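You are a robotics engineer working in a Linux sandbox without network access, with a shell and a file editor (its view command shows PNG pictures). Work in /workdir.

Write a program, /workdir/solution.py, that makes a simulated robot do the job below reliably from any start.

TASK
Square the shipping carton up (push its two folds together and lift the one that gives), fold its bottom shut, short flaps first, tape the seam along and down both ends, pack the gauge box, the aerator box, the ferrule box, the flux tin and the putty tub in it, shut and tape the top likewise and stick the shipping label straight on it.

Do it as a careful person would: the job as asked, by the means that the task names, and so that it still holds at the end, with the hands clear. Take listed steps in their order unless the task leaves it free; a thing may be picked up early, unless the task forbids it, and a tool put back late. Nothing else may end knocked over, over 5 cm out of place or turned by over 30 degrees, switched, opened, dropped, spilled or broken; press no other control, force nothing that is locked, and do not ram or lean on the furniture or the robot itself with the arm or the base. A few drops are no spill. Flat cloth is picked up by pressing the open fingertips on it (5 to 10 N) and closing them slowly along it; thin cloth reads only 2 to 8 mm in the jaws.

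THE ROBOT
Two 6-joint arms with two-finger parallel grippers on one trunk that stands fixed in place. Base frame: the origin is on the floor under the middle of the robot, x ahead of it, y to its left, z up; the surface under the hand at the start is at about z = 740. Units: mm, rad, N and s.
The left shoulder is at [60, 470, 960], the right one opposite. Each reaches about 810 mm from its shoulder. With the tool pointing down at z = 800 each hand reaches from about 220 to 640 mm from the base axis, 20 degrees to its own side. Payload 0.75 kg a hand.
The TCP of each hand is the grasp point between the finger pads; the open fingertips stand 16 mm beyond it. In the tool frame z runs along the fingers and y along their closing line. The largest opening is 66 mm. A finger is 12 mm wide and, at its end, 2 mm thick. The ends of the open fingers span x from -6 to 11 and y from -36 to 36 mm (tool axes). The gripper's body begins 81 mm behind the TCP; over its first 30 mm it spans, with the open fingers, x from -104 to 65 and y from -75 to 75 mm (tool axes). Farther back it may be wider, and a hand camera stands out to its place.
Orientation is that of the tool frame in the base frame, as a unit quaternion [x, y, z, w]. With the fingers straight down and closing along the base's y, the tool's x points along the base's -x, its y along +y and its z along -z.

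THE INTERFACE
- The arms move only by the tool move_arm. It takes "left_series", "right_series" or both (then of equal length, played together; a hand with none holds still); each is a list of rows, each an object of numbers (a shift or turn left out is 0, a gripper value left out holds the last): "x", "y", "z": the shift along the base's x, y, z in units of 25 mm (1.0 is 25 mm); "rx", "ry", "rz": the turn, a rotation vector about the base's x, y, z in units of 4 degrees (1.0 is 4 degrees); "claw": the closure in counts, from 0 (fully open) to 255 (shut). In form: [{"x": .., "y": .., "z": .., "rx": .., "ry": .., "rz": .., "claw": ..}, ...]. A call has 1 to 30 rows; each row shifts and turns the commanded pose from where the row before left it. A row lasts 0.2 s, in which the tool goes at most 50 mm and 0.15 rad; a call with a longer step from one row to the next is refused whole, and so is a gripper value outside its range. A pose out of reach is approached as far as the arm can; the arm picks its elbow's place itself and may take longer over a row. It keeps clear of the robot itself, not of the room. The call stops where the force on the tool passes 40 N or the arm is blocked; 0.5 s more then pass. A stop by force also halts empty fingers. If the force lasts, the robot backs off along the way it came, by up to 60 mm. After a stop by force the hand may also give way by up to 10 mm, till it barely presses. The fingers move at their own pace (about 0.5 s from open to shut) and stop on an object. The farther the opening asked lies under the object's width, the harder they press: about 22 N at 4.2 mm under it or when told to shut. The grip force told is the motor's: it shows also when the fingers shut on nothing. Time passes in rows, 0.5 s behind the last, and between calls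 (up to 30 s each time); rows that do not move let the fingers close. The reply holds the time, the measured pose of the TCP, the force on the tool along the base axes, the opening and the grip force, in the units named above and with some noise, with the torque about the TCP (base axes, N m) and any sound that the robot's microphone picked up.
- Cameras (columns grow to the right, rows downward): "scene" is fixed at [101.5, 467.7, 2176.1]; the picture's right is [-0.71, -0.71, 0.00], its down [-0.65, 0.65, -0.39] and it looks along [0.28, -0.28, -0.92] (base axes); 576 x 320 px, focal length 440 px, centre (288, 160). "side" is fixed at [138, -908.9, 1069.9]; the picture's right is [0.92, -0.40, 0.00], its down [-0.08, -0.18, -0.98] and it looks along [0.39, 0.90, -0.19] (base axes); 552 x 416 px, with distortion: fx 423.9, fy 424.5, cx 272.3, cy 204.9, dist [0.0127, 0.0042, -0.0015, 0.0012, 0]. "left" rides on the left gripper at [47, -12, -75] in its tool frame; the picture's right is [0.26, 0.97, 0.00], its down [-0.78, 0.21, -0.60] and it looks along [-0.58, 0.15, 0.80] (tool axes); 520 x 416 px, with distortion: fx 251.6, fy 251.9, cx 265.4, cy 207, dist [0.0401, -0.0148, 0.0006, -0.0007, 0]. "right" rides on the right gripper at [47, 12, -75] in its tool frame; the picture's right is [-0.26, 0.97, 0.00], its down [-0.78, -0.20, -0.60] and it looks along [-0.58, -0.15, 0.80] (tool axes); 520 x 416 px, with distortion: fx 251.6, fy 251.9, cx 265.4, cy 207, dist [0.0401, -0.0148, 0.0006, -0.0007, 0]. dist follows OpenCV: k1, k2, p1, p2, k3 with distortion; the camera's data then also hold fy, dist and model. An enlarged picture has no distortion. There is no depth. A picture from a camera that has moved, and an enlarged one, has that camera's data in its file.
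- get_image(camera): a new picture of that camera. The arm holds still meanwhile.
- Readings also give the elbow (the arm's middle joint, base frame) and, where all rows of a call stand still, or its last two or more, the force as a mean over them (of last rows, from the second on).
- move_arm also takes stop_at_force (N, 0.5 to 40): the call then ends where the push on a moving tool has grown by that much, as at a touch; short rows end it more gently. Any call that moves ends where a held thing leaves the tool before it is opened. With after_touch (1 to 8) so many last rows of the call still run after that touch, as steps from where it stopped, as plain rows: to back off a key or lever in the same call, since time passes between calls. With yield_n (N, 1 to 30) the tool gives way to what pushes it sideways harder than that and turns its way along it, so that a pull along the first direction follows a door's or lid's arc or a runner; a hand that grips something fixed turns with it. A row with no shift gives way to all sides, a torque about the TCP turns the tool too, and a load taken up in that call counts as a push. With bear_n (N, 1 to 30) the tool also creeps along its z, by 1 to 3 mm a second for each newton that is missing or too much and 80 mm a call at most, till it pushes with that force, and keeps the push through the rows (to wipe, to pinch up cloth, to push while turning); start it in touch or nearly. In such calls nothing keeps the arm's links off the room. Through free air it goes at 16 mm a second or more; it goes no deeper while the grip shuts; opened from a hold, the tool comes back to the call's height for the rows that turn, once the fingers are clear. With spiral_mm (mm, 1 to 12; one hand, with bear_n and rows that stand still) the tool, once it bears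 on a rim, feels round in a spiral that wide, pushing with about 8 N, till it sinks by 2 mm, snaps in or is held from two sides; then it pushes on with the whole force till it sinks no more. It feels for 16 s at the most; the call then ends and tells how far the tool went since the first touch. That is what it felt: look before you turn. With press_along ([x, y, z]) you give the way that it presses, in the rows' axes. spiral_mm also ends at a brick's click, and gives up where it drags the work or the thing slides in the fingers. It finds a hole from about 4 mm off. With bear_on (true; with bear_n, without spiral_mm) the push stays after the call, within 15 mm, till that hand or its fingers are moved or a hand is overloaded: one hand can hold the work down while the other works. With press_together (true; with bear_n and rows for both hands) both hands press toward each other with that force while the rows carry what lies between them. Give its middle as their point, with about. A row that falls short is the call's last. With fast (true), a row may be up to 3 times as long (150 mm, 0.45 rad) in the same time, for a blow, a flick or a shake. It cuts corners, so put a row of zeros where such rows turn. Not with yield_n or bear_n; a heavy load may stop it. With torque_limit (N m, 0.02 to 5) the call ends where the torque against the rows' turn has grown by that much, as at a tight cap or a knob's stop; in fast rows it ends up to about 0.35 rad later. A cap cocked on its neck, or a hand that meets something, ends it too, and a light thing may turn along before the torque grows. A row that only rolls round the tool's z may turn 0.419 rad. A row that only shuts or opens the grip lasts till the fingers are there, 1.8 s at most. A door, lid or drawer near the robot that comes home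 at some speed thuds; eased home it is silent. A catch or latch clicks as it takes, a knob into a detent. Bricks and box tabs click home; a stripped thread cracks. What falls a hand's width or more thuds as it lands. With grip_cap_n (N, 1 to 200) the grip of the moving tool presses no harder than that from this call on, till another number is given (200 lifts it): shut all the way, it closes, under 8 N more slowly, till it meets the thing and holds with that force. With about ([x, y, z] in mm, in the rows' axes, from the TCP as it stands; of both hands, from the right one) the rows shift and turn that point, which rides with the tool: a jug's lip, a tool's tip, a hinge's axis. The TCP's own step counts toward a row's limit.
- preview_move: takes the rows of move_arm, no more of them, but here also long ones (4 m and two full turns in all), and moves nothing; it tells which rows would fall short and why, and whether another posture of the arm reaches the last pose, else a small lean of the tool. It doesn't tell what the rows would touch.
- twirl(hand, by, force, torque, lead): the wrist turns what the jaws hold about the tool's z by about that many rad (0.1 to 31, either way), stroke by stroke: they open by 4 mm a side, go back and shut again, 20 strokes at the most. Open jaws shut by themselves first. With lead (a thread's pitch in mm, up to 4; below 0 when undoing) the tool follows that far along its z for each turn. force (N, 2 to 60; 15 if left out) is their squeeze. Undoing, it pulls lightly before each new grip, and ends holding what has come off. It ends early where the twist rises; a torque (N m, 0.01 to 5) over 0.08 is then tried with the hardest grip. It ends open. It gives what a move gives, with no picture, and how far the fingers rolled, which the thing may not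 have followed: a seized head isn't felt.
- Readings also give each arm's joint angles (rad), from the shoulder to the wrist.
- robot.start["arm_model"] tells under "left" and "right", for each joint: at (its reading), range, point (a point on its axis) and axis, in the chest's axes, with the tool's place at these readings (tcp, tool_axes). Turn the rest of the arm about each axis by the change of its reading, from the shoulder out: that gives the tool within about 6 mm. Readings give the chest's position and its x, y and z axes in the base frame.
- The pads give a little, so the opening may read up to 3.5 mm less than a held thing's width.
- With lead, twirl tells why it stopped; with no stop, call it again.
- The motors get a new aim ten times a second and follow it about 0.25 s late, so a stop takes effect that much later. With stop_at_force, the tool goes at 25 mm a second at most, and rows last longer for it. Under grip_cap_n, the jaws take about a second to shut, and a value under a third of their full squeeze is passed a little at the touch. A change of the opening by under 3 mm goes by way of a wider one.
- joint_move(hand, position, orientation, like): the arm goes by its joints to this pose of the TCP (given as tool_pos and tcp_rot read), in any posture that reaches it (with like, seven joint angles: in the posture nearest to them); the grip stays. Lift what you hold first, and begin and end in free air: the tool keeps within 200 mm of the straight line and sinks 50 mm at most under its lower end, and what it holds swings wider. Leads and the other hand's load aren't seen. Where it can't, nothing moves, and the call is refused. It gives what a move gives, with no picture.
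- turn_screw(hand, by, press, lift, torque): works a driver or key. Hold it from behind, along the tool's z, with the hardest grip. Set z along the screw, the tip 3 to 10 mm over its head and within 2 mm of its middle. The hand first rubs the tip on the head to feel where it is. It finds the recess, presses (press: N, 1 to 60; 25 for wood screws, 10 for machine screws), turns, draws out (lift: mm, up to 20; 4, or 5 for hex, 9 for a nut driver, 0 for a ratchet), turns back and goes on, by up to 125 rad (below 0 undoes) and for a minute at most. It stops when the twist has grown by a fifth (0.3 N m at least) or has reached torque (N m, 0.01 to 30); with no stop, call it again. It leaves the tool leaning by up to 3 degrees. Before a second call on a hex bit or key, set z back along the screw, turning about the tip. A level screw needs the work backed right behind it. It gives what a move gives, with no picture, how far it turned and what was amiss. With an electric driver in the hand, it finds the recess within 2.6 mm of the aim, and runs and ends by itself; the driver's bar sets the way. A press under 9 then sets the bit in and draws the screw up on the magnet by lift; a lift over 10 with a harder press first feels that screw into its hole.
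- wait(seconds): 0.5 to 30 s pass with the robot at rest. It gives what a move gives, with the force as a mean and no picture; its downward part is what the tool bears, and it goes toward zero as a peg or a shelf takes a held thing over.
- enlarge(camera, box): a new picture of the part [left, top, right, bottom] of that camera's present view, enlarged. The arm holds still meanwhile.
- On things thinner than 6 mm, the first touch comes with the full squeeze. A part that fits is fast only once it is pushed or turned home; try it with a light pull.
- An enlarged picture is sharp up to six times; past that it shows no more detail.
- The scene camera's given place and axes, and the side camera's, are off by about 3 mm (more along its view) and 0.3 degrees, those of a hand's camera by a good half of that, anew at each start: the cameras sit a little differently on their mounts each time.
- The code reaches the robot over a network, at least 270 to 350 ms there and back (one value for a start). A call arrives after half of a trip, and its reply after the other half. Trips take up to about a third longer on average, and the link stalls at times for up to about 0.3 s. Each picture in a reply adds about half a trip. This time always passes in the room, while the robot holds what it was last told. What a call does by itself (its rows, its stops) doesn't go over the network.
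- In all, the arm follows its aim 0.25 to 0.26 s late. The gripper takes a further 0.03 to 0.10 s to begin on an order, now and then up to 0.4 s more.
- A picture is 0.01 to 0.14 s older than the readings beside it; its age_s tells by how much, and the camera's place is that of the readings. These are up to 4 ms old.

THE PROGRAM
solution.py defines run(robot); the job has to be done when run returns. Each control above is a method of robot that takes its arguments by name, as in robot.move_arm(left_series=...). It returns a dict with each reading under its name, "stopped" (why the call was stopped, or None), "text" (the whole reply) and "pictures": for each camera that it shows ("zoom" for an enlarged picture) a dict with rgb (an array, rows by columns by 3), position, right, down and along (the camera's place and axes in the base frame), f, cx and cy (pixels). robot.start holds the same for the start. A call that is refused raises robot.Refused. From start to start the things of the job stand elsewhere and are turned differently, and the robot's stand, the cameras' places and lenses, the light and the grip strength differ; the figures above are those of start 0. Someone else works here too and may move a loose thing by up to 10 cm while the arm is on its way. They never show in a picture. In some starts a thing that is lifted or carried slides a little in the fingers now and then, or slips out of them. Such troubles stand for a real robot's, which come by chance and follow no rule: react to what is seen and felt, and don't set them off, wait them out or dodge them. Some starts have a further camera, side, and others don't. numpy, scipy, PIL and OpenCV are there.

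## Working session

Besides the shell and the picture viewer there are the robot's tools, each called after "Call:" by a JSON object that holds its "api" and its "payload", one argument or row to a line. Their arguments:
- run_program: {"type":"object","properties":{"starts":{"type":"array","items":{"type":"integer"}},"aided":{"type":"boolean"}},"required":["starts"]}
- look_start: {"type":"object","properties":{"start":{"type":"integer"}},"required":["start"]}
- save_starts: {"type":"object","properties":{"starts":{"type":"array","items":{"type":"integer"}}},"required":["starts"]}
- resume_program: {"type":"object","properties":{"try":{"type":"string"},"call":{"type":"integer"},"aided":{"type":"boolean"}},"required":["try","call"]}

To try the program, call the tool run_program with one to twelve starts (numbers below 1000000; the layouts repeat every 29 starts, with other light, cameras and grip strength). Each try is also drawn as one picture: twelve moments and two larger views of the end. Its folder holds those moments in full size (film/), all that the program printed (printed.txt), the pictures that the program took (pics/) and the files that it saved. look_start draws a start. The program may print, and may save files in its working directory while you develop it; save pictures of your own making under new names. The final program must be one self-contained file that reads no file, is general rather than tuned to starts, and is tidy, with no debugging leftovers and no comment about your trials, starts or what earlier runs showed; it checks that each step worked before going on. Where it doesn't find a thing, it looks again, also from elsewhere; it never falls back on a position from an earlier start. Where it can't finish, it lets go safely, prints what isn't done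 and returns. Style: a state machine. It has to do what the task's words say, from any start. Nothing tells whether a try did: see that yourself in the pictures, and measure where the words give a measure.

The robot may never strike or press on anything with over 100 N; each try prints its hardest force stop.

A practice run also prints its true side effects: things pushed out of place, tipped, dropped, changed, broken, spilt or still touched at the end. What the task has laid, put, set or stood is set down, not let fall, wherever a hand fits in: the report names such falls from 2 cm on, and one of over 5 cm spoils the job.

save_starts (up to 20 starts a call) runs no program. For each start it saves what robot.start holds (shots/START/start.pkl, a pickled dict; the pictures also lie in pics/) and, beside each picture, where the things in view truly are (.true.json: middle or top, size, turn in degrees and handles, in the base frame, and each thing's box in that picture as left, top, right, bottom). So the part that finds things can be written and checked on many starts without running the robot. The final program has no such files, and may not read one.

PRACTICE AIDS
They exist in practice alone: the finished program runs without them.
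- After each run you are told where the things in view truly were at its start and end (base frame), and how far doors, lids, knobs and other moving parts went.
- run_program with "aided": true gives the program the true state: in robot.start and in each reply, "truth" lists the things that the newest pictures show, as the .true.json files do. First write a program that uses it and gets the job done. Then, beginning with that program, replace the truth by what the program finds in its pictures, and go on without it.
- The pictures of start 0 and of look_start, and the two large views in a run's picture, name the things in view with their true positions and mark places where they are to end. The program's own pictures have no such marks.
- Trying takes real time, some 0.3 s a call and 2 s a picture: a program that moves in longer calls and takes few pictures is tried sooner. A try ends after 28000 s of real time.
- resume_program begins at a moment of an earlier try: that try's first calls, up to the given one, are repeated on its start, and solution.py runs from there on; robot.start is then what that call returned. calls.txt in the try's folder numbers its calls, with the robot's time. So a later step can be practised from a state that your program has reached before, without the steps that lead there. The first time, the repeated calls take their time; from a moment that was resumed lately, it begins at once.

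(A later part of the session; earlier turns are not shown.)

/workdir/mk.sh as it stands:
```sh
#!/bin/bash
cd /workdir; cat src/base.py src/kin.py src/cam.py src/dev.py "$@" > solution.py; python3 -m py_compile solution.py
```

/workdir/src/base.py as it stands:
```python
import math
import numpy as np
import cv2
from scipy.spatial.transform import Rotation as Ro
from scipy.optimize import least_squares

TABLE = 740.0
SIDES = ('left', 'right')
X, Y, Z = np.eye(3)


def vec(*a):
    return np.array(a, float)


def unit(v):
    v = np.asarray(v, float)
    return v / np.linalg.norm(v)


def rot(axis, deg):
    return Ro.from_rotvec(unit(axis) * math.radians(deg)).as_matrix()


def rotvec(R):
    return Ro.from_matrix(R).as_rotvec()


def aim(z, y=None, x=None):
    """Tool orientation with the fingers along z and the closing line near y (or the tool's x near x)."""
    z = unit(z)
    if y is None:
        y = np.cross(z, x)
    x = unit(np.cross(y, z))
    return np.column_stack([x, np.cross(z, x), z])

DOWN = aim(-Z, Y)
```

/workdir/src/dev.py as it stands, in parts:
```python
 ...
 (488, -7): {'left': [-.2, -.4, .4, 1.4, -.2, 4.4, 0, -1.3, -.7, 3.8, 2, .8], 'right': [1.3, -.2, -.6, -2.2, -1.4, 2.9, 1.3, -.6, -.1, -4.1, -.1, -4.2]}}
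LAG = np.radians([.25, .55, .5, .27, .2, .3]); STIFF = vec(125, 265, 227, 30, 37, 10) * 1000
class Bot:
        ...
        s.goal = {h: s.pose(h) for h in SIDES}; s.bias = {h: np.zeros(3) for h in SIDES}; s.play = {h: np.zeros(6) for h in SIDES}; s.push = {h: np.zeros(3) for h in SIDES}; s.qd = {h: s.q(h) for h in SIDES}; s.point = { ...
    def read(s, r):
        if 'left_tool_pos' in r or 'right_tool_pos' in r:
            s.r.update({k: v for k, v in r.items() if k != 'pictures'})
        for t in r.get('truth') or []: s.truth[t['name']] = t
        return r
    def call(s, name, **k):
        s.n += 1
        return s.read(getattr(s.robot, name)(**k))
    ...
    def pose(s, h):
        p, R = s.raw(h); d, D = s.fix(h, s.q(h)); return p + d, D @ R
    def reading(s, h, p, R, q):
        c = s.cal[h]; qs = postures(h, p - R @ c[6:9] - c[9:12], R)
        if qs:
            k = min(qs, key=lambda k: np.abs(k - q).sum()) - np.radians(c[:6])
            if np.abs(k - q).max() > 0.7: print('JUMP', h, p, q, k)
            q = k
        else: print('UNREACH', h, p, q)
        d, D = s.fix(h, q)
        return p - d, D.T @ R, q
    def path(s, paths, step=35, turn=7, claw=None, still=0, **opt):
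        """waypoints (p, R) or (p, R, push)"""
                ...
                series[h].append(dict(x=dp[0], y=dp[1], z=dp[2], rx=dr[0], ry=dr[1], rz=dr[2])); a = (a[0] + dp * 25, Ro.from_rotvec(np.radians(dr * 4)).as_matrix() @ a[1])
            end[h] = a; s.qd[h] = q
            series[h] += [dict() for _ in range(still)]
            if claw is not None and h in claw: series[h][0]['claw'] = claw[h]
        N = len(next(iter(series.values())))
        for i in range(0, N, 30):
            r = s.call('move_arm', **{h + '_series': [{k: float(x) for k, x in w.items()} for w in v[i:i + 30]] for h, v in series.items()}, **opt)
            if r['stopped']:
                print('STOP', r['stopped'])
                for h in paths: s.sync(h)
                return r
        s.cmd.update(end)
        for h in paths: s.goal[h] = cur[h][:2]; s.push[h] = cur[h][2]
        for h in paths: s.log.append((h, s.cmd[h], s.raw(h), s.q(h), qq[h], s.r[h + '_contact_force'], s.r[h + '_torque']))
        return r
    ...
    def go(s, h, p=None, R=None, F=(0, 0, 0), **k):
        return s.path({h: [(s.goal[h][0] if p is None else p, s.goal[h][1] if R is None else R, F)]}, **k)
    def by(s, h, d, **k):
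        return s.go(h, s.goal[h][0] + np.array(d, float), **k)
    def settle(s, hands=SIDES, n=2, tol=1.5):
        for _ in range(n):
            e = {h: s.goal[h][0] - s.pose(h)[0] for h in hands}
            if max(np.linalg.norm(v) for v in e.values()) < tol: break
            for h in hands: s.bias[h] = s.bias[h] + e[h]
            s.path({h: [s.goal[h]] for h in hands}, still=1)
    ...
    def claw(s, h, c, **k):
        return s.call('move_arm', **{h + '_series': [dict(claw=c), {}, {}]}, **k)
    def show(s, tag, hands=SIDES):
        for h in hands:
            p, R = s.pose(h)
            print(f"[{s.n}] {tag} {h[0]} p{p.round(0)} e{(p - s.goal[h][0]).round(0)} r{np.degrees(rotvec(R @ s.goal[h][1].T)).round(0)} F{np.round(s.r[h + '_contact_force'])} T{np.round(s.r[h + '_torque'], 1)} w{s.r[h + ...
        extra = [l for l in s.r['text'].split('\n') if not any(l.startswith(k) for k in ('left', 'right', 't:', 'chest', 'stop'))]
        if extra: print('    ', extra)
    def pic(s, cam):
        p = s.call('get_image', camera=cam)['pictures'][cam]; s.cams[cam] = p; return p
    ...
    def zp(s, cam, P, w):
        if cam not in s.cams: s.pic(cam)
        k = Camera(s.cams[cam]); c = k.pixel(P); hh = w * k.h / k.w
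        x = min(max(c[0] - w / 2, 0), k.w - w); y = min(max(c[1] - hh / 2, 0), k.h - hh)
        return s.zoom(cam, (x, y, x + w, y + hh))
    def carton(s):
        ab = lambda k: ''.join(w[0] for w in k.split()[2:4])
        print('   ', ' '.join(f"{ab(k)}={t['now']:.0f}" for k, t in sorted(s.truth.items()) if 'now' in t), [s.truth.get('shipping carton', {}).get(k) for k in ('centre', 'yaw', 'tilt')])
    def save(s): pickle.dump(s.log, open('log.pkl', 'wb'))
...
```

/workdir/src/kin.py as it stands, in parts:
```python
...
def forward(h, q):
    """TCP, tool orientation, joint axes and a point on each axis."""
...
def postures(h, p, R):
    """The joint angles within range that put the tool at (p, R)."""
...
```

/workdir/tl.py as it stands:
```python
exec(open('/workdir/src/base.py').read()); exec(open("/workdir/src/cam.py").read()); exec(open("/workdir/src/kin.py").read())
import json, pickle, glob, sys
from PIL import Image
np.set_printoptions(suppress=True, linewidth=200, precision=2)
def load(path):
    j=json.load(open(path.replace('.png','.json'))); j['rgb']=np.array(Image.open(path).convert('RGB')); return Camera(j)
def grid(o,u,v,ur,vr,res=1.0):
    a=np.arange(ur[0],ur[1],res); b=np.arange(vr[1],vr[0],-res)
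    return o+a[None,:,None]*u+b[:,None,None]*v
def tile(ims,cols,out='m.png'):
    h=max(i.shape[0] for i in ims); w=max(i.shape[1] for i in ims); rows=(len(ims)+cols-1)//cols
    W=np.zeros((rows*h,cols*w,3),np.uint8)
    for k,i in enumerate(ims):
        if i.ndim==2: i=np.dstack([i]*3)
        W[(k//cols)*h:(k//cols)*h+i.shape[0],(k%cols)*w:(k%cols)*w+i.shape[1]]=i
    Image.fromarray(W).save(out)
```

View /workdir/runs/010_start15/film.png

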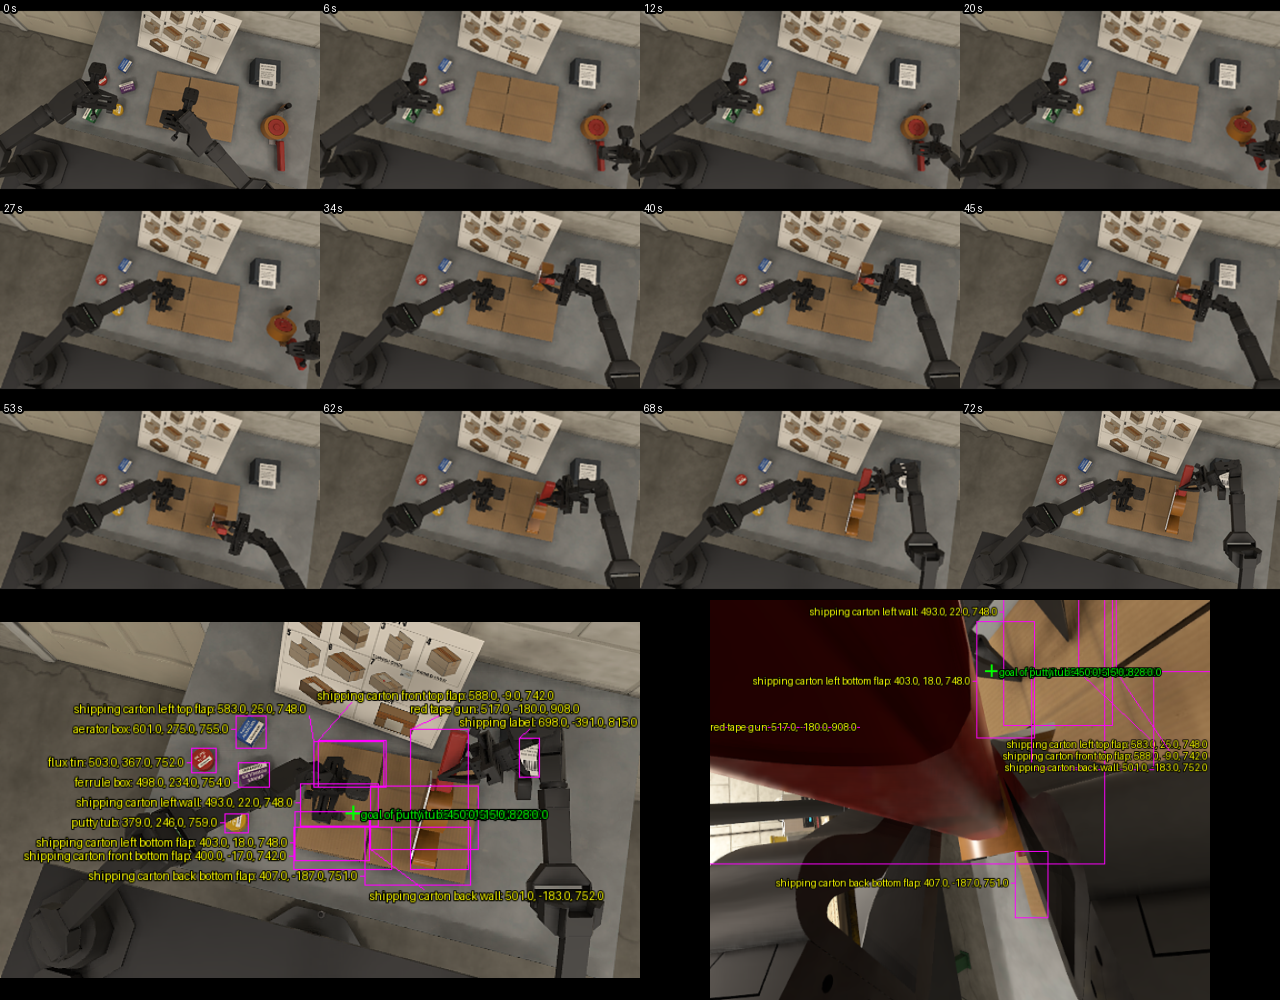

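```bash
cd /workdir; cat > t5.py <<'E'
exec(open('tl.py').read())
for f in sys.argv[1:]:
    L=pickle.load(open(f,'rb')); D={h:[] for h in SIDES}
    for e in L:
        if e[1] is None: continue
        h,cmd,raw,q,qq,F,T=e
        qs=postures(h,*cmd)
        if not qs: continue
        qc=min(qs,key=lambda k:np.abs(k-q).sum())
        if np.abs(qc-q).max()>.3: continue
        # use the same IK for the reading
        qr=postures(h,*raw)
        if not qr: continue
        qr=min(qr,key=lambda k:np.abs(k-q).sum())
        p,R,A,O=forward(h,q)
        tau=np.cross(A,p-O)@np.array(F)/1000+A@np.array(T)
        D[h].append((np.degrees(qr-qc),tau))
    for h in SIDES:
        if len(D[h])<4: continue
        e=np.array([d[0] for d in D[h]]); t=np.array([d[1] for d in D[h]])
        print(f,h,len(e))
        for j in range(6):
            A=np.column_stack([np.radians(e[:,j]),np.ones(len(e))]); k=np.linalg.lstsq(A,t[:,j],rcond=None)[0]
            print('  J',j,'K %.1f off %.2f rms %.2f range e %.2f %.2f'%(k[0],k[1],np.std(A@k-t[:,j]),e[:,j].min(),e[:,j].max()))
E
python3 t5.py runs/010_start18/log.pkl runs/010_start15/log.pkl; cut -c1-200 runs/009_start18/printed.txt | head -60
```

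```text
runs/010_start18/log.pkl left 11
  J 0 K 79.1 off 0.96 rms 0.75 range e -3.73 0.40
  J 1 K 159.9 off -1.73 rms 0.77 range e -2.31 1.33
  J 2 K 31.9 off 0.93 rms 1.32 range e -0.91 0.57
  J 3 K 23.6 off -0.38 rms 0.36 range e -0.99 0.70
  J 4 K 34.6 off 0.03 rms 0.96 range e 0.32 1.75
  J 5 K 1.0 off 0.01 rms 0.07 range e -0.22 0.93
runs/010_start18/log.pkl right 18
  J 0 K 50.6 off -0.28 rms 0.98 range e -3.03 1.51
  J 1 K 68.0 off 0.32 rms 1.17 range e -1.62 1.60
  J 2 K 54.9 off 0.28 rms 1.25 range e -0.93 1.66
  J 3 K -3.3 off -0.25 rms 0.43 range e -0.63 0.86
  J 4 K 50.7 off -0.07 rms 1.28 range e -0.77 1.47
  J 5 K 2.2 off -0.01 rms 0.05 range e -1.15 1.66
runs/010_start15/log.pkl right 18
  J 0 K -19.0 off -0.51 rms 1.07 range e -1.36 0.66
  J 1 K 98.4 off 1.65 rms 1.47 range e -2.00 1.60
  J 2 K 161.8 off -0.88 rms 1.76 range e -1.13 2.07
  J 3 K 1.0 off -0.07 rms 0.60 range e -3.49 3.48
  J 4 K 8.7 off -0.41 rms 1.33 range e -1.53 2.69
  J 5 K 0.5 off 0.02 rms 0.09 range e -4.42 4.62
[4] above l p[478. 144. 778.] e[-1.  0. -1.] r[-0.  1. -1.] F[-2.  0.  4.] w66.0
[4] above r p[ 432. -308.  775.] e[ 0. -1. -1.] r[0. 2. 1.] F[-7. -0.  3.] w65.8
[5] down l p[477. 145. 760.] e[-2.  1.  2.] r[-1.  1. -1.] F[-8.  5. 10.] w64.7
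[5] down r p[ 432. -308.  759.] e[ 0. -1.  2.] r[1. 2. 2.] F[-10.  -2.  12.] w64.7
[7] push l p[477. 145. 760.] e[-2.  1.  2.] r[-1.  2. -1.] F[-9.  6. 10.] w64.6
[7] push r p[ 447. -294.  759.] e[ 11. -22.   2.] r[ 1.  1. -1.] F[ -7. -14.  15.] w65.6
    bb=0 bt=0 bw=178 fb=0 lb=0 lt=0 lw=2 rb=-0 rt=-0 rw=2 [[466.0, 13.0, 742.0], -97.0, 0]
[9] arc15 l p[482. 150. 760.] e[2. 6. 2.] r[-1.  1. -0.] F[-7.  7. 10.] w66.0
[9] arc15 r p[ 444. -280.  774.] e[  7. -22. -13.] r[-1.  2. -1.] F[ 2. -8. -6.] w66.0
    bb=0 bt=0 bw=178 fb=0 lb=0 lt=0 lw=2 rb=-0 rt=-0 rw=2 [[471.0, 24.0, 746.0], -98.0, 2]
[11] arc45 l p[490. 161. 760.] e[10. 17.  1.] r[-1.  1.  1.] F[ 1. 10. 11.] w66.0
[11] arc45 r p[ 457. -262.  836.] e[ 16. -40. -14.] r[-1.  2. -2.] F[ -2. -18.  -3.] w65.8
    bb=0 bt=0 bw=178 fb=0 lb=0 lt=0 lw=2 rb=-0 rt=-0 rw=2 [[481.0, 36.0, 764.0], -98.0, 11]
STOP stopped in row 8 (right hand): the force on the tool passed its limit at 40 N (the readings are from after the stop); the commanded pose is now the measured one
[13] arc90 l p[499. 176. 761.] e[20. 32.  3.] r[-0.  1.  2.] F[1. 1. 2.] w66.0
[13] arc90 r p[ 466. -213.  871.] e[0. 0. 0.] r[0. 0. 0.] F[ 2. -2.  2.] w65.9
    bb=0 bt=0 bw=139 fb=0 lb=0 lt=0 lw=41 rb=-0 rt=-0 rw=41 [[488.0, 46.0, 744.0], -99.0, 1]
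STOP stopped in row 18 (right hand): the force on the tool passed its limit at 40 N (the readings are from after the stop); the commanded pose is now the measured one
[15] arc115 l p[519. 209. 761.] e[39. 65.  3.] r[-0.  1.  6.] F[ 1.  1. -1.] w66.0
[15] arc115 r p[489. -88. 924.] e[0. 0. 0.] r[0. 0. 0.] F[4. 2. 0.] w65.9
    bb=0 bt=0 bw=99 fb=0 lb=0 lt=0 lw=81 rb=-0 rt=-0 rw=81 [[505.0, 73.0, 742.0], -101.0, 0]
    bb=0 bt=0 bw=158 fb=1 lb=0 lt=0 lw=22 rb=-0 rt=-0 rw=22 [[497.0, 75.0, 742.0], -104.0, 0]
    bb=0 bt=0 bw=158 fb=1 lb=0 lt=0 lw=22 rb=-0 rt=-0 rw=22 [[497.0, 75.0, 742.0], -104.0, 0]
```

```bash
cd /workdir; python3 - <<'E'
import json,glob
for s in (7,15,18):
    T={}
    for f in glob.glob(f'shots/{s}/pics/*.true.json'):
        for t in json.load(open(f))['things']: T[t['name']]=t
    print(s, json.load(open(f'shots/{s}/pics/000_side.json'))['position'], json.load(open(f'shots/{s}/pics/000_scene.json'))['position'])
    for k,t in T.items():
        if 'flap' in k or 'wall' in k: continue
        print('  ',{a:b for a,b in t.items() if a not in('box',)})
E
cat exp/e3.py; cat t2.py | head -80
```

```text
7 [224.3, 969.6, 1233.9] [-11.5, 303.3, 2149.5]
   {'name': 'shipping carton', 'centre': [475.0, 35.0, 742.0], 'size': [240.0, 101.0, 4.0], 'yaw': -90.0, 'tilt': 0, 'foot_top_z': [740.0, 743.0]}
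   {'name': 'gauge box', 'centre': [387.0, 424.0, 758.0], 'size': [78.0, 54.0, 36.0], 'yaw': 47.0, 'tilt': 0, 'foot_top_z': [740.0, 776.0]}
   {'name': 'shipping carton inside', 'top': [430.0, 35.0, 828.0], 'size': [228.0, 158.0], 'yaw': -90.0}
   {'name': 'aerator box', 'centre': [664.0, 185.0, 755.0], 'size': [60.0, 45.0, 30.0], 'yaw': -111.0, 'tilt': 0, 'foot_top_z': [740.0, 770.0]}
   {'name': 'ferrule box', 'centre': [496.0, 188.0, 754.0], 'size': [70.0, 40.0, 28.0], 'yaw': 176.0, 'tilt': 0, 'foot_top_z': [740.0, 768.0]}
   {'name': 'flux tin', 'centre': [501.0, 453.0, 752.0], 'size': [54.0, 54.0, 24.0], 'yaw': 144.0, 'tilt': 0, 'foot_top_z': [740.0, 764.0]}
   {'name': 'putty tub', 'centre': [329.0, 314.0, 759.0], 'size': [54.0, 54.0, 38.0], 'yaw': 79.0, 'tilt': 0, 'foot_top_z': [740.0, 778.0]}
   {'name': 'shipping label', 'centre': [695.0, -325.0, 815.0], 'size': [76.0, 114.0, 0.0], 'yaw': -90.0, 'tilt': 0, 'foot_top_z': [814.0, 816.0]}
15 [90.8, -931.8, 1135.6] [227.3, 1.8, 1898.3]
   {'name': 'shipping carton', 'centre': [488.0, -7.0, 742.0], 'size': [240.0, 101.0, 4.0], 'yaw': -87.0, 'tilt': 0, 'foot_top_z': [740.0, 743.0]}
   {'name': 'gauge box', 'centre': [335.0, 358.0, 758.0], 'size': [78.0, 54.0, 36.0], 'yaw': 168.0, 'tilt': 0, 'foot_top_z': [740.0, 776.0]}
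   {'name': 'shipping carton inside', 'top': [443.0, -10.0, 828.0], 'size': [228.0, 158.0], 'yaw': -87.0}
   {'name': 'aerator box', 'centre': [601.0, 275.0, 755.0], 'size': [60.0, 45.0, 30.0], 'yaw': -17.0, 'tilt': 0, 'foot_top_z': [740.0, 770.0]}
   {'name': 'ferrule box', 'centre': [498.0, 234.0, 754.0], 'size': [70.0, 40.0, 28.0], 'yaw': 122.0, 'tilt': 0, 'foot_top_z': [740.0, 768.0]}
   {'name': 'flux tin', 'centre': [503.0, 367.0, 752.0], 'size': [54.0, 54.0, 24.0], 'yaw': -37.0, 'tilt': 0, 'foot_top_z': [740.0, 764.0]}
   {'name': 'putty tub', 'centre': [379.0, 246.0, 759.0], 'size': [54.0, 54.0, 38.0], 'yaw': 8.0, 'tilt': 0, 'foot_top_z': [740.0, 778.0]}
   {'name': 'shipping label', 'centre': [698.0, -391.0, 815.0], 'size': [76.0, 114.0, 0.0], 'yaw': -83.0, 'tilt': 0, 'foot_top_z': [814.0, 816.0]}
18 [38.3, -1188.3, 1312.8] [213.6, -53.5, 1858.3]
   {'name': 'shipping carton', 'centre': [465.0, 8.0, 742.0], 'size': [240.0, 101.0, 4.0], 'yaw': -96.0, 'tilt': 0, 'foot_top_z': [740.0, 743.0]}
   {'name': 'gauge box', 'centre': [347.0, 232.0, 758.0], 'size': [78.0, 54.0, 36.0], 'yaw': -14.0, 'tilt': 0, 'foot_top_z': [740.0, 776.0]}
   {'name': 'shipping carton inside', 'top': [420.0, 13.0, 828.0], 'size': [228.0, 158.0], 'yaw': -96.0}
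   {'name': 'aerator box', 'centre': [398.0, 384.0, 755.0], 'size': [60.0, 45.0, 30.0], 'yaw': -115.0, 'tilt': 0, 'foot_top_z': [740.0, 770.0]}
   {'name': 'ferrule box', 'centre': [450.0, 286.0, 754.0], 'size': [70.0, 40.0, 28.0], 'yaw': 101.0, 'tilt': 0, 'foot_top_z': [740.0, 768.0]}
   {'name': 'flux tin', 'centre': [625.0, 279.0, 752.0], 'size': [54.0, 54.0, 24.0], 'yaw': -6.0, 'tilt': 0, 'foot_top_z': [740.0, 764.0]}
   {'name': 'putty tub', 'centre': [608.0, 358.0, 759.0], 'size': [54.0, 54.0, 38.0], 'yaw': -124.0, 'tilt': 0, 'foot_top_z': [740.0, 778.0]}
   {'name': 'shipping label', 'centre': [695.0, -375.0, 815.0], 'size': [76.0, 114.0, 0.0], 'yaw': -90.0, 'tilt': 0, 'foot_top_z': [814.0, 816.0]}
def run(robot):
    np.set_printoptions(suppress=True, linewidth=200)
    b = Bot(robot); log = []
    c = np.array(b.truth['shipping carton']['centre']); yaw = math.radians(b.truth['shipping carton']['yaw'])
    u = vec(math.cos(yaw), math.sin(yaw), 0); mid = c + 85 * u
    rng = np.random.default_rng(int(abs(c[1])))
    park = {'left': vec(250, 560, 1050), 'right': vec(250, -560, 1050)}
    b.path({h: [(park[h], DOWN)] for h in SIDES})
    log.append(('scene', b.r, b.pic('scene')))
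    for h, sg in (('left', 1), ('right', -1)):
        k = 0
        while k < 18:
            R = Ro.random(random_state=rng).as_matrix()
            view = R @ unit([-0.4, 0, 1.0])
            if view[2] > -0.55 or R[2, 2] > 0.1: continue
            p = mid + vec(rng.uniform(-40, 40), sg * rng.uniform(-30, 80), 0) - view * rng.uniform(170, 330) - R @ vec(47, 0, -75) * 0.7
            if p[2] < 880 or p[0] < 260 or p[0] > 560: continue
            qs = postures(h, p, R)
            if not qs or qs[0][2] < 0.6: continue
            q = qs[rng.integers(len(qs))]
            if abs(q[3]) > 2.2 or abs(q[4]) < 0.2: continue
            try:
                b.call('joint_move', hand=h, position=p.tolist(), orientation=Ro.from_matrix(R).as_quat().tolist(), like=np.insert(q, 2, 0).tolist())
            except robot.Refused as e:
                print('ref', str(e)[:60]); continue
            k += 1
            log.append((h, b.r, b.pic(h)))
        b.call('joint_move', hand=h, position=park[h].tolist(), orientation=[0, 1, 0, 0], like=np.insert(postures(h, park[h], DOWN)[0], 2, 0).tolist())
    pickle.dump((log, robot.start['arm_model'], b.truth), open('log.pkl', 'wb'))
from tl import *
from scipy.ndimage import map_coordinates, gaussian_filter
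import copy
log,am,truth=pickle.load(open(sys.argv[1]+'/log.pkl','rb'))
c=np.array(truth['shipping carton']['centre']); yaw=math.radians(truth['shipping carton']['yaw'])
u=vec(math.cos(yaw),math.sin(yaw),0); v=np.cross(Z,u); o=vec(c[0],c[1],0)
def top(a): return np.interp(a,[-120,50,290],[747.8,753.7,753.7])
def lines():
    L=[]
    for a in np.linspace(-108,278,40):
        if abs(a-50)<8: continue
        vE,vC=(136,50.7) if a>50 else (132.5,47)
        if a>50: L+= [(a,vE,0,1,0),(a,-vE,0,-1,0)]
        L+=[(a,vC,0,1,1),(a,-vC,0,1,1)]
    for b in np.linspace(-127,127,30):
        if abs(b)>55: L+=[(-116.5,b,-1,0,0),(286.5,b,1,0,0),(50,b,1,0,1)]
        elif abs(b)<43: L+=[(50,b,1,0,1),(-120,b,-1,0,0),(290,b,1,0,0)]
    L=np.array(L); P=o+L[:,:1]*u+L[:,1:2]*v+top(L[:,0])[:,None]*Z
    return P,L[:,2:3]*u+L[:,3:4]*v,L[:,4],L
def moved(cam,x):
    k=copy.copy(cam); k.p=cam.p+x[:3]; k.R=Ro.from_rotvec(x[3:6]/300).as_matrix()@cam.R; return k
def resid(k,q,P,N):
    d=k.ray(q); W=k.p+d*((P[:,2]-k.p[2])/d[:,2])[:,None]
    return ((W-P)*N).sum(1)
def fit(cam):
    im=cam.rgb.astype(float); lum=im.mean(2); chroma=gaussian_filter(im[...,0]-im[...,2],0.7); ll=np.log(gaussian_filter(lum,0.7)+5)
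    thr=np.median(lum[chroma>40])*0.56; dark=cv2.morphologyEx((lum<thr).astype(np.uint8),cv2.MORPH_OPEN,np.ones((9,9))); dark=cv2.dilate(dark,np.ones((9,9)))
    P,N,T,L=lines(); x=np.zeros(6)
    m=(chroma>0.42*lum).astype(np.float32); valid=1-dark
    G=grid(o+753*Z,u,v,(-200,370),(-220,220),5); A=((G-o)@u>-117)&((G-o)@u<287)&(abs((G-o)@v)<136)
    for s in (10,4):
        mm=gaussian_filter(m*valid,s)/(gaussian_filter(valid.astype(float),s)+1e-3); AA=gaussian_filter(A.astype(float),s*0.3)
        def res(x):
            px=moved(cam,x).pixel(G); w=map_coordinates(valid,[px[...,1],px[...,0]],order=0,cval=0)
            return np.r_[((map_coordinates(mm,[px[...,1],px[...,0]],order=1,mode='nearest')-AA)*w).ravel(),x*0.03]
        x=least_squares(res,x,diff_step=None,x_scale=1,jac=lambda x:np.column_stack([(res(x+e*.5)-res(x-e*.5)) for e in np.eye(6)])).x
    for rng in (14,10,6,4,3):
        k=moved(cam,x); s=np.arange(-rng-4,rng+4.1,0.5); px=k.pixel(P[:,None]+N[:,None]*s[None,:,None])
        f=lambda a,o=1,cv=0:map_coordinates(a,[px[...,1],px[...,0]],order=o,cval=cv)
        ok=f(valid,0).min(1)>0
        ok&=~((T==0)&(((k.p-P)*N).sum(1)>0))
        C=f(chroma); Lq=f(ll)
        sc=np.where(T[:,None]==0,(C[:,4:-12]-C[:,12:-4])/15+(C[:,7:-9]-C[:,9:-7])/10,(Lq[:,:-16]+Lq[:,16:]-2*Lq[:,8:-8])/0.05)
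        j=sc.argmax(1); ok&=sc.max(1)>1
        q=px[np.arange(len(P)),j+8][ok]
        x=least_squares(lambda x:resid(moved(cam,x),q,P[ok],N[ok]),x,loss='cauchy',f_scale=rng/6).x
    return moved(cam,x),(q,P[ok],N[ok])

data={'left':[],'right':[]}
for h,r,p in log:
    if h=='scene': continue
    cam=Camera(p)
    try: k,obs=fit(cam)
    except Exception as e: continue
    P=np.array(r[h+'_tool_pos']); R=Ro.from_quat(r[h+'_tcp_rot']).as_matrix(); q=np.array(r[h+'_joint angles'])[[0,1,3,4,5,6]]
    e=np.percentile(abs(resid(k,*obs)),80); dR=k.R@cam.R.T; Pt=k.p+dR@(P-cam.p)
    if e<1.5 and len(obs[0])>60 and np.linalg.norm(Pt-P)<30: cam.rgb=None; data[h].append((cam,obs,q,P,R,Pt-P,rotvec(dR)))
print({h:len(v) for h,v in data.items()})
pickle.dump(data,open(sys.argv[1]+'/cal.pkl','wb'))
```

```bash
cd /workdir; python3 - <<'E'
s=open('src/dev.py').read()
s=s.replace("""if np.abs(k - q).max() > 0.7: print('JUMP', h, p, q, k)""","""if np.abs(k - q).max() > 0.7: s.warn('JUMP', h, p, q, k)""")
s=s.replace("""else: print('UNREACH', h, p, q)""","""else: s.warn('UNREACH', h, p, q)""")
s=s.replace("""    def read(s, r):""","""    warned = None
    def warn(s, *a):
        if s.warned != s.n: print(*a)
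        s.warned = s.n
    def read(s, r):""")
s=s.replace("STIFF = vec(125, 265, 227, 30, 37, 10)","STIFF = vec(80, 265, 227, 30, 37, 10)")
s=s.replace("print('STOP', r['stopped'])\n                for","print('STOP', r['stopped'][:70])\n                for")
open('src/dev.py','w').write(s)
E
cat > exp/e6.py <<'E'
def frame(b):
    t = b.truth['shipping carton']; yaw = math.radians(t['yaw']); u = vec(math.cos(yaw), math.sin(yaw), 0)
    return vec(*t['centre'][:2], TABLE), u, np.cross(Z, u)
def tip(p, R, F=(0, 0, 0), d=16): return (p - R[:, 2] * d, R, np.array(F, float))
sin = lambda a: math.sin(math.radians(a)); cos = lambda a: math.cos(math.radians(a))
def square(b, overs):
    o, u, v = frame(b); look = lambda: (b.zp('side', o + 45 * u + 70 * Z, 330), b.carton())
    RL = aim(-Z * sin(52) + u * cos(52), x=-u); S = 50
    def cradle(th, F=(0, 0, 0), back=0, inward=0):
        be = np.interp(th, [0, 60, 90, 150], [45, 45, 58, 75]); R = aim(-Z * sin(be) - u * cos(be), x=-v)
        fold = o + (120 + S - inward) * u + 2 * Z + 170 * (u * cos(th) + Z * sin(th)); a = max(th, be)
        low = fold - np.interp(th, [2, 20, 150], [6, 14, 12]) * (u * cos(a) + Z * sin(a)) + 2 * (u * sin(a) - Z * cos(a))
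        return tip(low + 12 * (-u * sin(be) + Z * cos(be)) - back * R[:, 2] + 2.5 * v, R, F)
    stop = lambda shift, F=(0, 0, 0), up=0: tip(o + (shift - 127) * u + (5 + up) * Z, RL, F)
    p, R, _ = cradle(2); p = p + 10 * u
    b.path({'left': [stop(-8, up=150)], 'right': [(p + 150 * Z, R)]}, claw={'right': 160})
    b.path({'left': [stop(-8, up=20)], 'right': [(p + 20 * Z, R)]}); b.settle()
    b.path({'left': [stop(-8, -3 * Z)], 'right': [(p, R)]}, step=8, still=1); b.show('down')
    b.go('left', *stop(S, -3 * Z + 3 * u), step=10); b.go('left', *stop(S, -20 * Z + 8 * u), step=10, still=1); b.show('shifted'); look()
    b.go('right', *cradle(2, -4 * u), step=5, still=1); b.show('touch', ['right'])
    for f, th in ((10, 6), (16, 10), (21, 14), (26, 16), (30, 18), (34, 18)):
        b.go('right', *cradle(th, -f * u), step=5, still=1); b.show(f'push{f}'); look()
        if b.truth['shipping carton left wall']['now'] > 6: break
    diag = lambda th, f: -f * unit((240 + 170 * cos(th)) * u + 170 * sin(th) * Z)
    for ths in ((25, 35, 45), (55, 65, 74)):
        b.path({'right': [cradle(t, diag(t, np.interp(t, [25, 45], [10, 4]))) for t in ths]}, step=10, still=1); b.show(f'arc{ths[-1]}'); look()
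    b.go('right', *cradle(76, -4 * u - 9 * Z), step=5)
    b.path({'left': [stop(S - 30, up=30), stop(-120, up=230)]}); b.show('alone'); look()
    last = 76
    for over in overs:
        b.path({'right': [cradle(t, -8 * (u * cos(t) + Z * sin(t)) - 2 * (u * sin(t) - Z * cos(t))) for t in np.linspace(last, over, 9)[1:]]}, step=12, still=1); b.show(f'over{over}', ['right']); look()
        last = over - 55
        b.path({'right': [cradle(t, -6 * (u * cos(t) + Z * sin(t))) for t in np.linspace(over, last, 7)[1:]]}, step=12, still=1); b.show('back', ['right'])
        b.go('right', *cradle(last, back=50), step=8); look()
        if over != overs[-1]:
            last = b.truth['shipping carton left wall']['now']; b.go('right', *cradle(last, back=15)); b.go('right', *cradle(last, -5 * Z), step=5)
    b.call('wait', seconds=20); look()
def gun(b):
    h = 'right'; o, cu, cv = frame(b)
    b.go(h, vec(330, -470, 1000), DOWN); b.pic('right'); t = b.truth['red tape gun']
    H = np.array(t['handles'][0]); g = vec(cos(10), sin(10), 0)
    R = aim(-Z * sin(52) + g * cos(52), x=-g); P = H + 40 * g - 2 * Z
    b.go(h, P - R[:, 2] * 30 + 50 * Z, R); b.settle([h]); b.go(h, P, step=10); b.settle([h]); b.claw(h, 255); b.show('shut', [h])
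    b.by(h, (0, 0, 120), step=10, still=3); b.pic('scene'); t = b.truth['red tape gun']; print(t)
    p1, R1 = b.pose(h); G = rot(Z, t['yaw']) @ rot(Y, t['tilt']); roller = R1.T @ (np.array(t['centre']) + G @ vec(141.5, -50.5, 0) - p1); Gt = R1.T @ G
    print(roller, Gt); b.point[h] = roller
    def at(c, n, w, phi, F=(0, 0, 0)):
        gu = rot(w, -phi) @ n; R = np.column_stack([gu, np.cross(w, gu), w]) @ Gt.T
        return (c - R @ roller, R, F)
    RL = aim(-Z * sin(50) + cu * cos(50), x=-cu)
    b.go('left', *tip(o + 60 * Z, RL)); b.go('left', *tip(o + 18 * Z, RL, -15 * Z), step=8)
    w = -cv; c0 = o + 270 * cu + 0 * cv + (13.7 + 12) * Z; t = -cu
    def look(c, wd=130):
        b.zp('side', c + 20 * Z, wd); print('   ', {k: (v if 'gun' not in k else (v['centre'], v['yaw'], v['tilt'])) for k, v in b.truth.items() if 'tape' in k})
    b.path({h: [at(vec(540, -350, 900), -Z, w, 10), at(c0 + 20 * Z, -Z, w, 10)]}, step=25, turn=5); b.settle([h]); b.show('above', [h]); look(c0)
    b.go(h, *at(c0, -Z, w, 10, -8 * Z), step=4, still=4); b.show('press', [h]); look(c0)
    for d in (20, 50, 90):
        b.go(h, *at(c0 + d * t, -Z, w, 10, -8 * Z), step=5, still=2); b.show(f'roll{d}', [h])
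    c = c0 + 90 * t; look(c - 40 * t); b.zp('scene', c, 130)
    b.go(h, *at(c + 30 * Z + 40 * t, -Z, w, 10), step=6, still=2); b.show('lift', [h]); look(c)
    for phi in (45, 70, 90):
        b.go(h, *at(c + (30 + (phi - 45) * .8) * Z + (40 + phi * .5) * t, -Z, w, phi), step=6, turn=3, still=2); b.show(f'phi{phi}', [h]); look(c + 30 * t, 170)
    b.go(h, *at(c + 170 * Z + 60 * t, -Z, w, 45), step=10, still=2); b.show('away', [h]); look(c, 200); b.zp('scene', c, 130); b.pic('left')
def stiff(b):
    h = 'right'; b.claw(h, 255); P = vec(400, -335, TABLE)
    for z, x in ((-Z, -X), (unit([0, 1, -1.3]), -Y), (unit([1, .3, -1.3]), -X)):
        R = aim(z, x=x); p = P - 16 * z
        b.go(h, p + 40 * Z, R); b.go(h, p + 8 * Z, still=2)
        for d in ((0, 0, -6), (0, 0, -11), (15, 15, -11), (25, -5, -11), (-20, -20, -11), (-15, 10, -11), (0, 0, -11), (0, 0, 10)):
            b.go(h, p + vec(*d), step=6, still=2)
        b.by(h, (0, 0, 40))
def label(b):
    h = 'right'; t = b.truth['shipping label']; c = np.array(t['centre']); a = vec(cos(t['yaw'] + 90), sin(t['yaw'] + 90), 0); s = np.cross(Z, a)
    z = a * cos(22) - Z * sin(22); R = aim(z, x=-s); P = c - 47 * a
    b.by(h, (0, 0, 80)); b.go(h, P - 70 * a + 60 * Z, R, claw={h: 130}); b.go(h, P - 50 * a + 2 * Z); b.settle([h]); b.pic(h)
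    b.go(h, P, step=8); b.settle([h]); b.pic(h); b.claw(h, 255); b.show('shut', [h]); b.pic(h)
    b.by(h, 15 * Z - 10 * a, step=4, still=2); b.show('up', [h]); b.pic(h); print(b.truth['shipping label'])
    b.by(h, 50 * Z - 100 * a, step=8, still=2); b.show('off', [h]); b.pic(h); print(b.truth['shipping label'])
    o, u, v = frame(b); R2 = rot(Z, 90) @ R; a2 = rot(Z, 90) @ a
    b.go(h, o + 200 * u + 100 * Z, R2, step=20); b.pic(h); b.zp('side', o + 150 * u + 60 * Z, 150); print(b.truth['shipping label'])
    R3 = aim(a2 * cos(45) - Z * sin(45), x=-np.cross(Z, a2))
    b.go(h, o + 200 * u + 34 * Z, R3, step=5); b.show('laid', [h]); b.pic(h); b.zp('side', o + 150 * u + 30 * Z, 150); print(b.truth['shipping label'])
    RL = aim(-Z * sin(65) + u * cos(65), x=-u)
    b.go('left', *tip(o + 115 * u + 70 * Z, RL), claw={'left': 100}); b.go('left', *tip(o + 115 * u + 18 * Z, RL, -10 * Z), step=5); b.pic(h)
    b.claw(h, 170); b.pic(h); b.by(h, 40 * u, step=4, still=1); b.show('out'); b.pic(h); b.by('left', 60 * Z); b.pic(h); print(b.truth['shipping label'])
def run(robot):
    b = Bot(robot)
    try:
        if b.key == (465, 8): square(b, (125, 145))
        elif b.key == (475, 35): stiff(b); label(b)
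        else: gun(b)
    finally: b.save()
E
./mk.sh exp/e6.py
```

```text
(no output)
```

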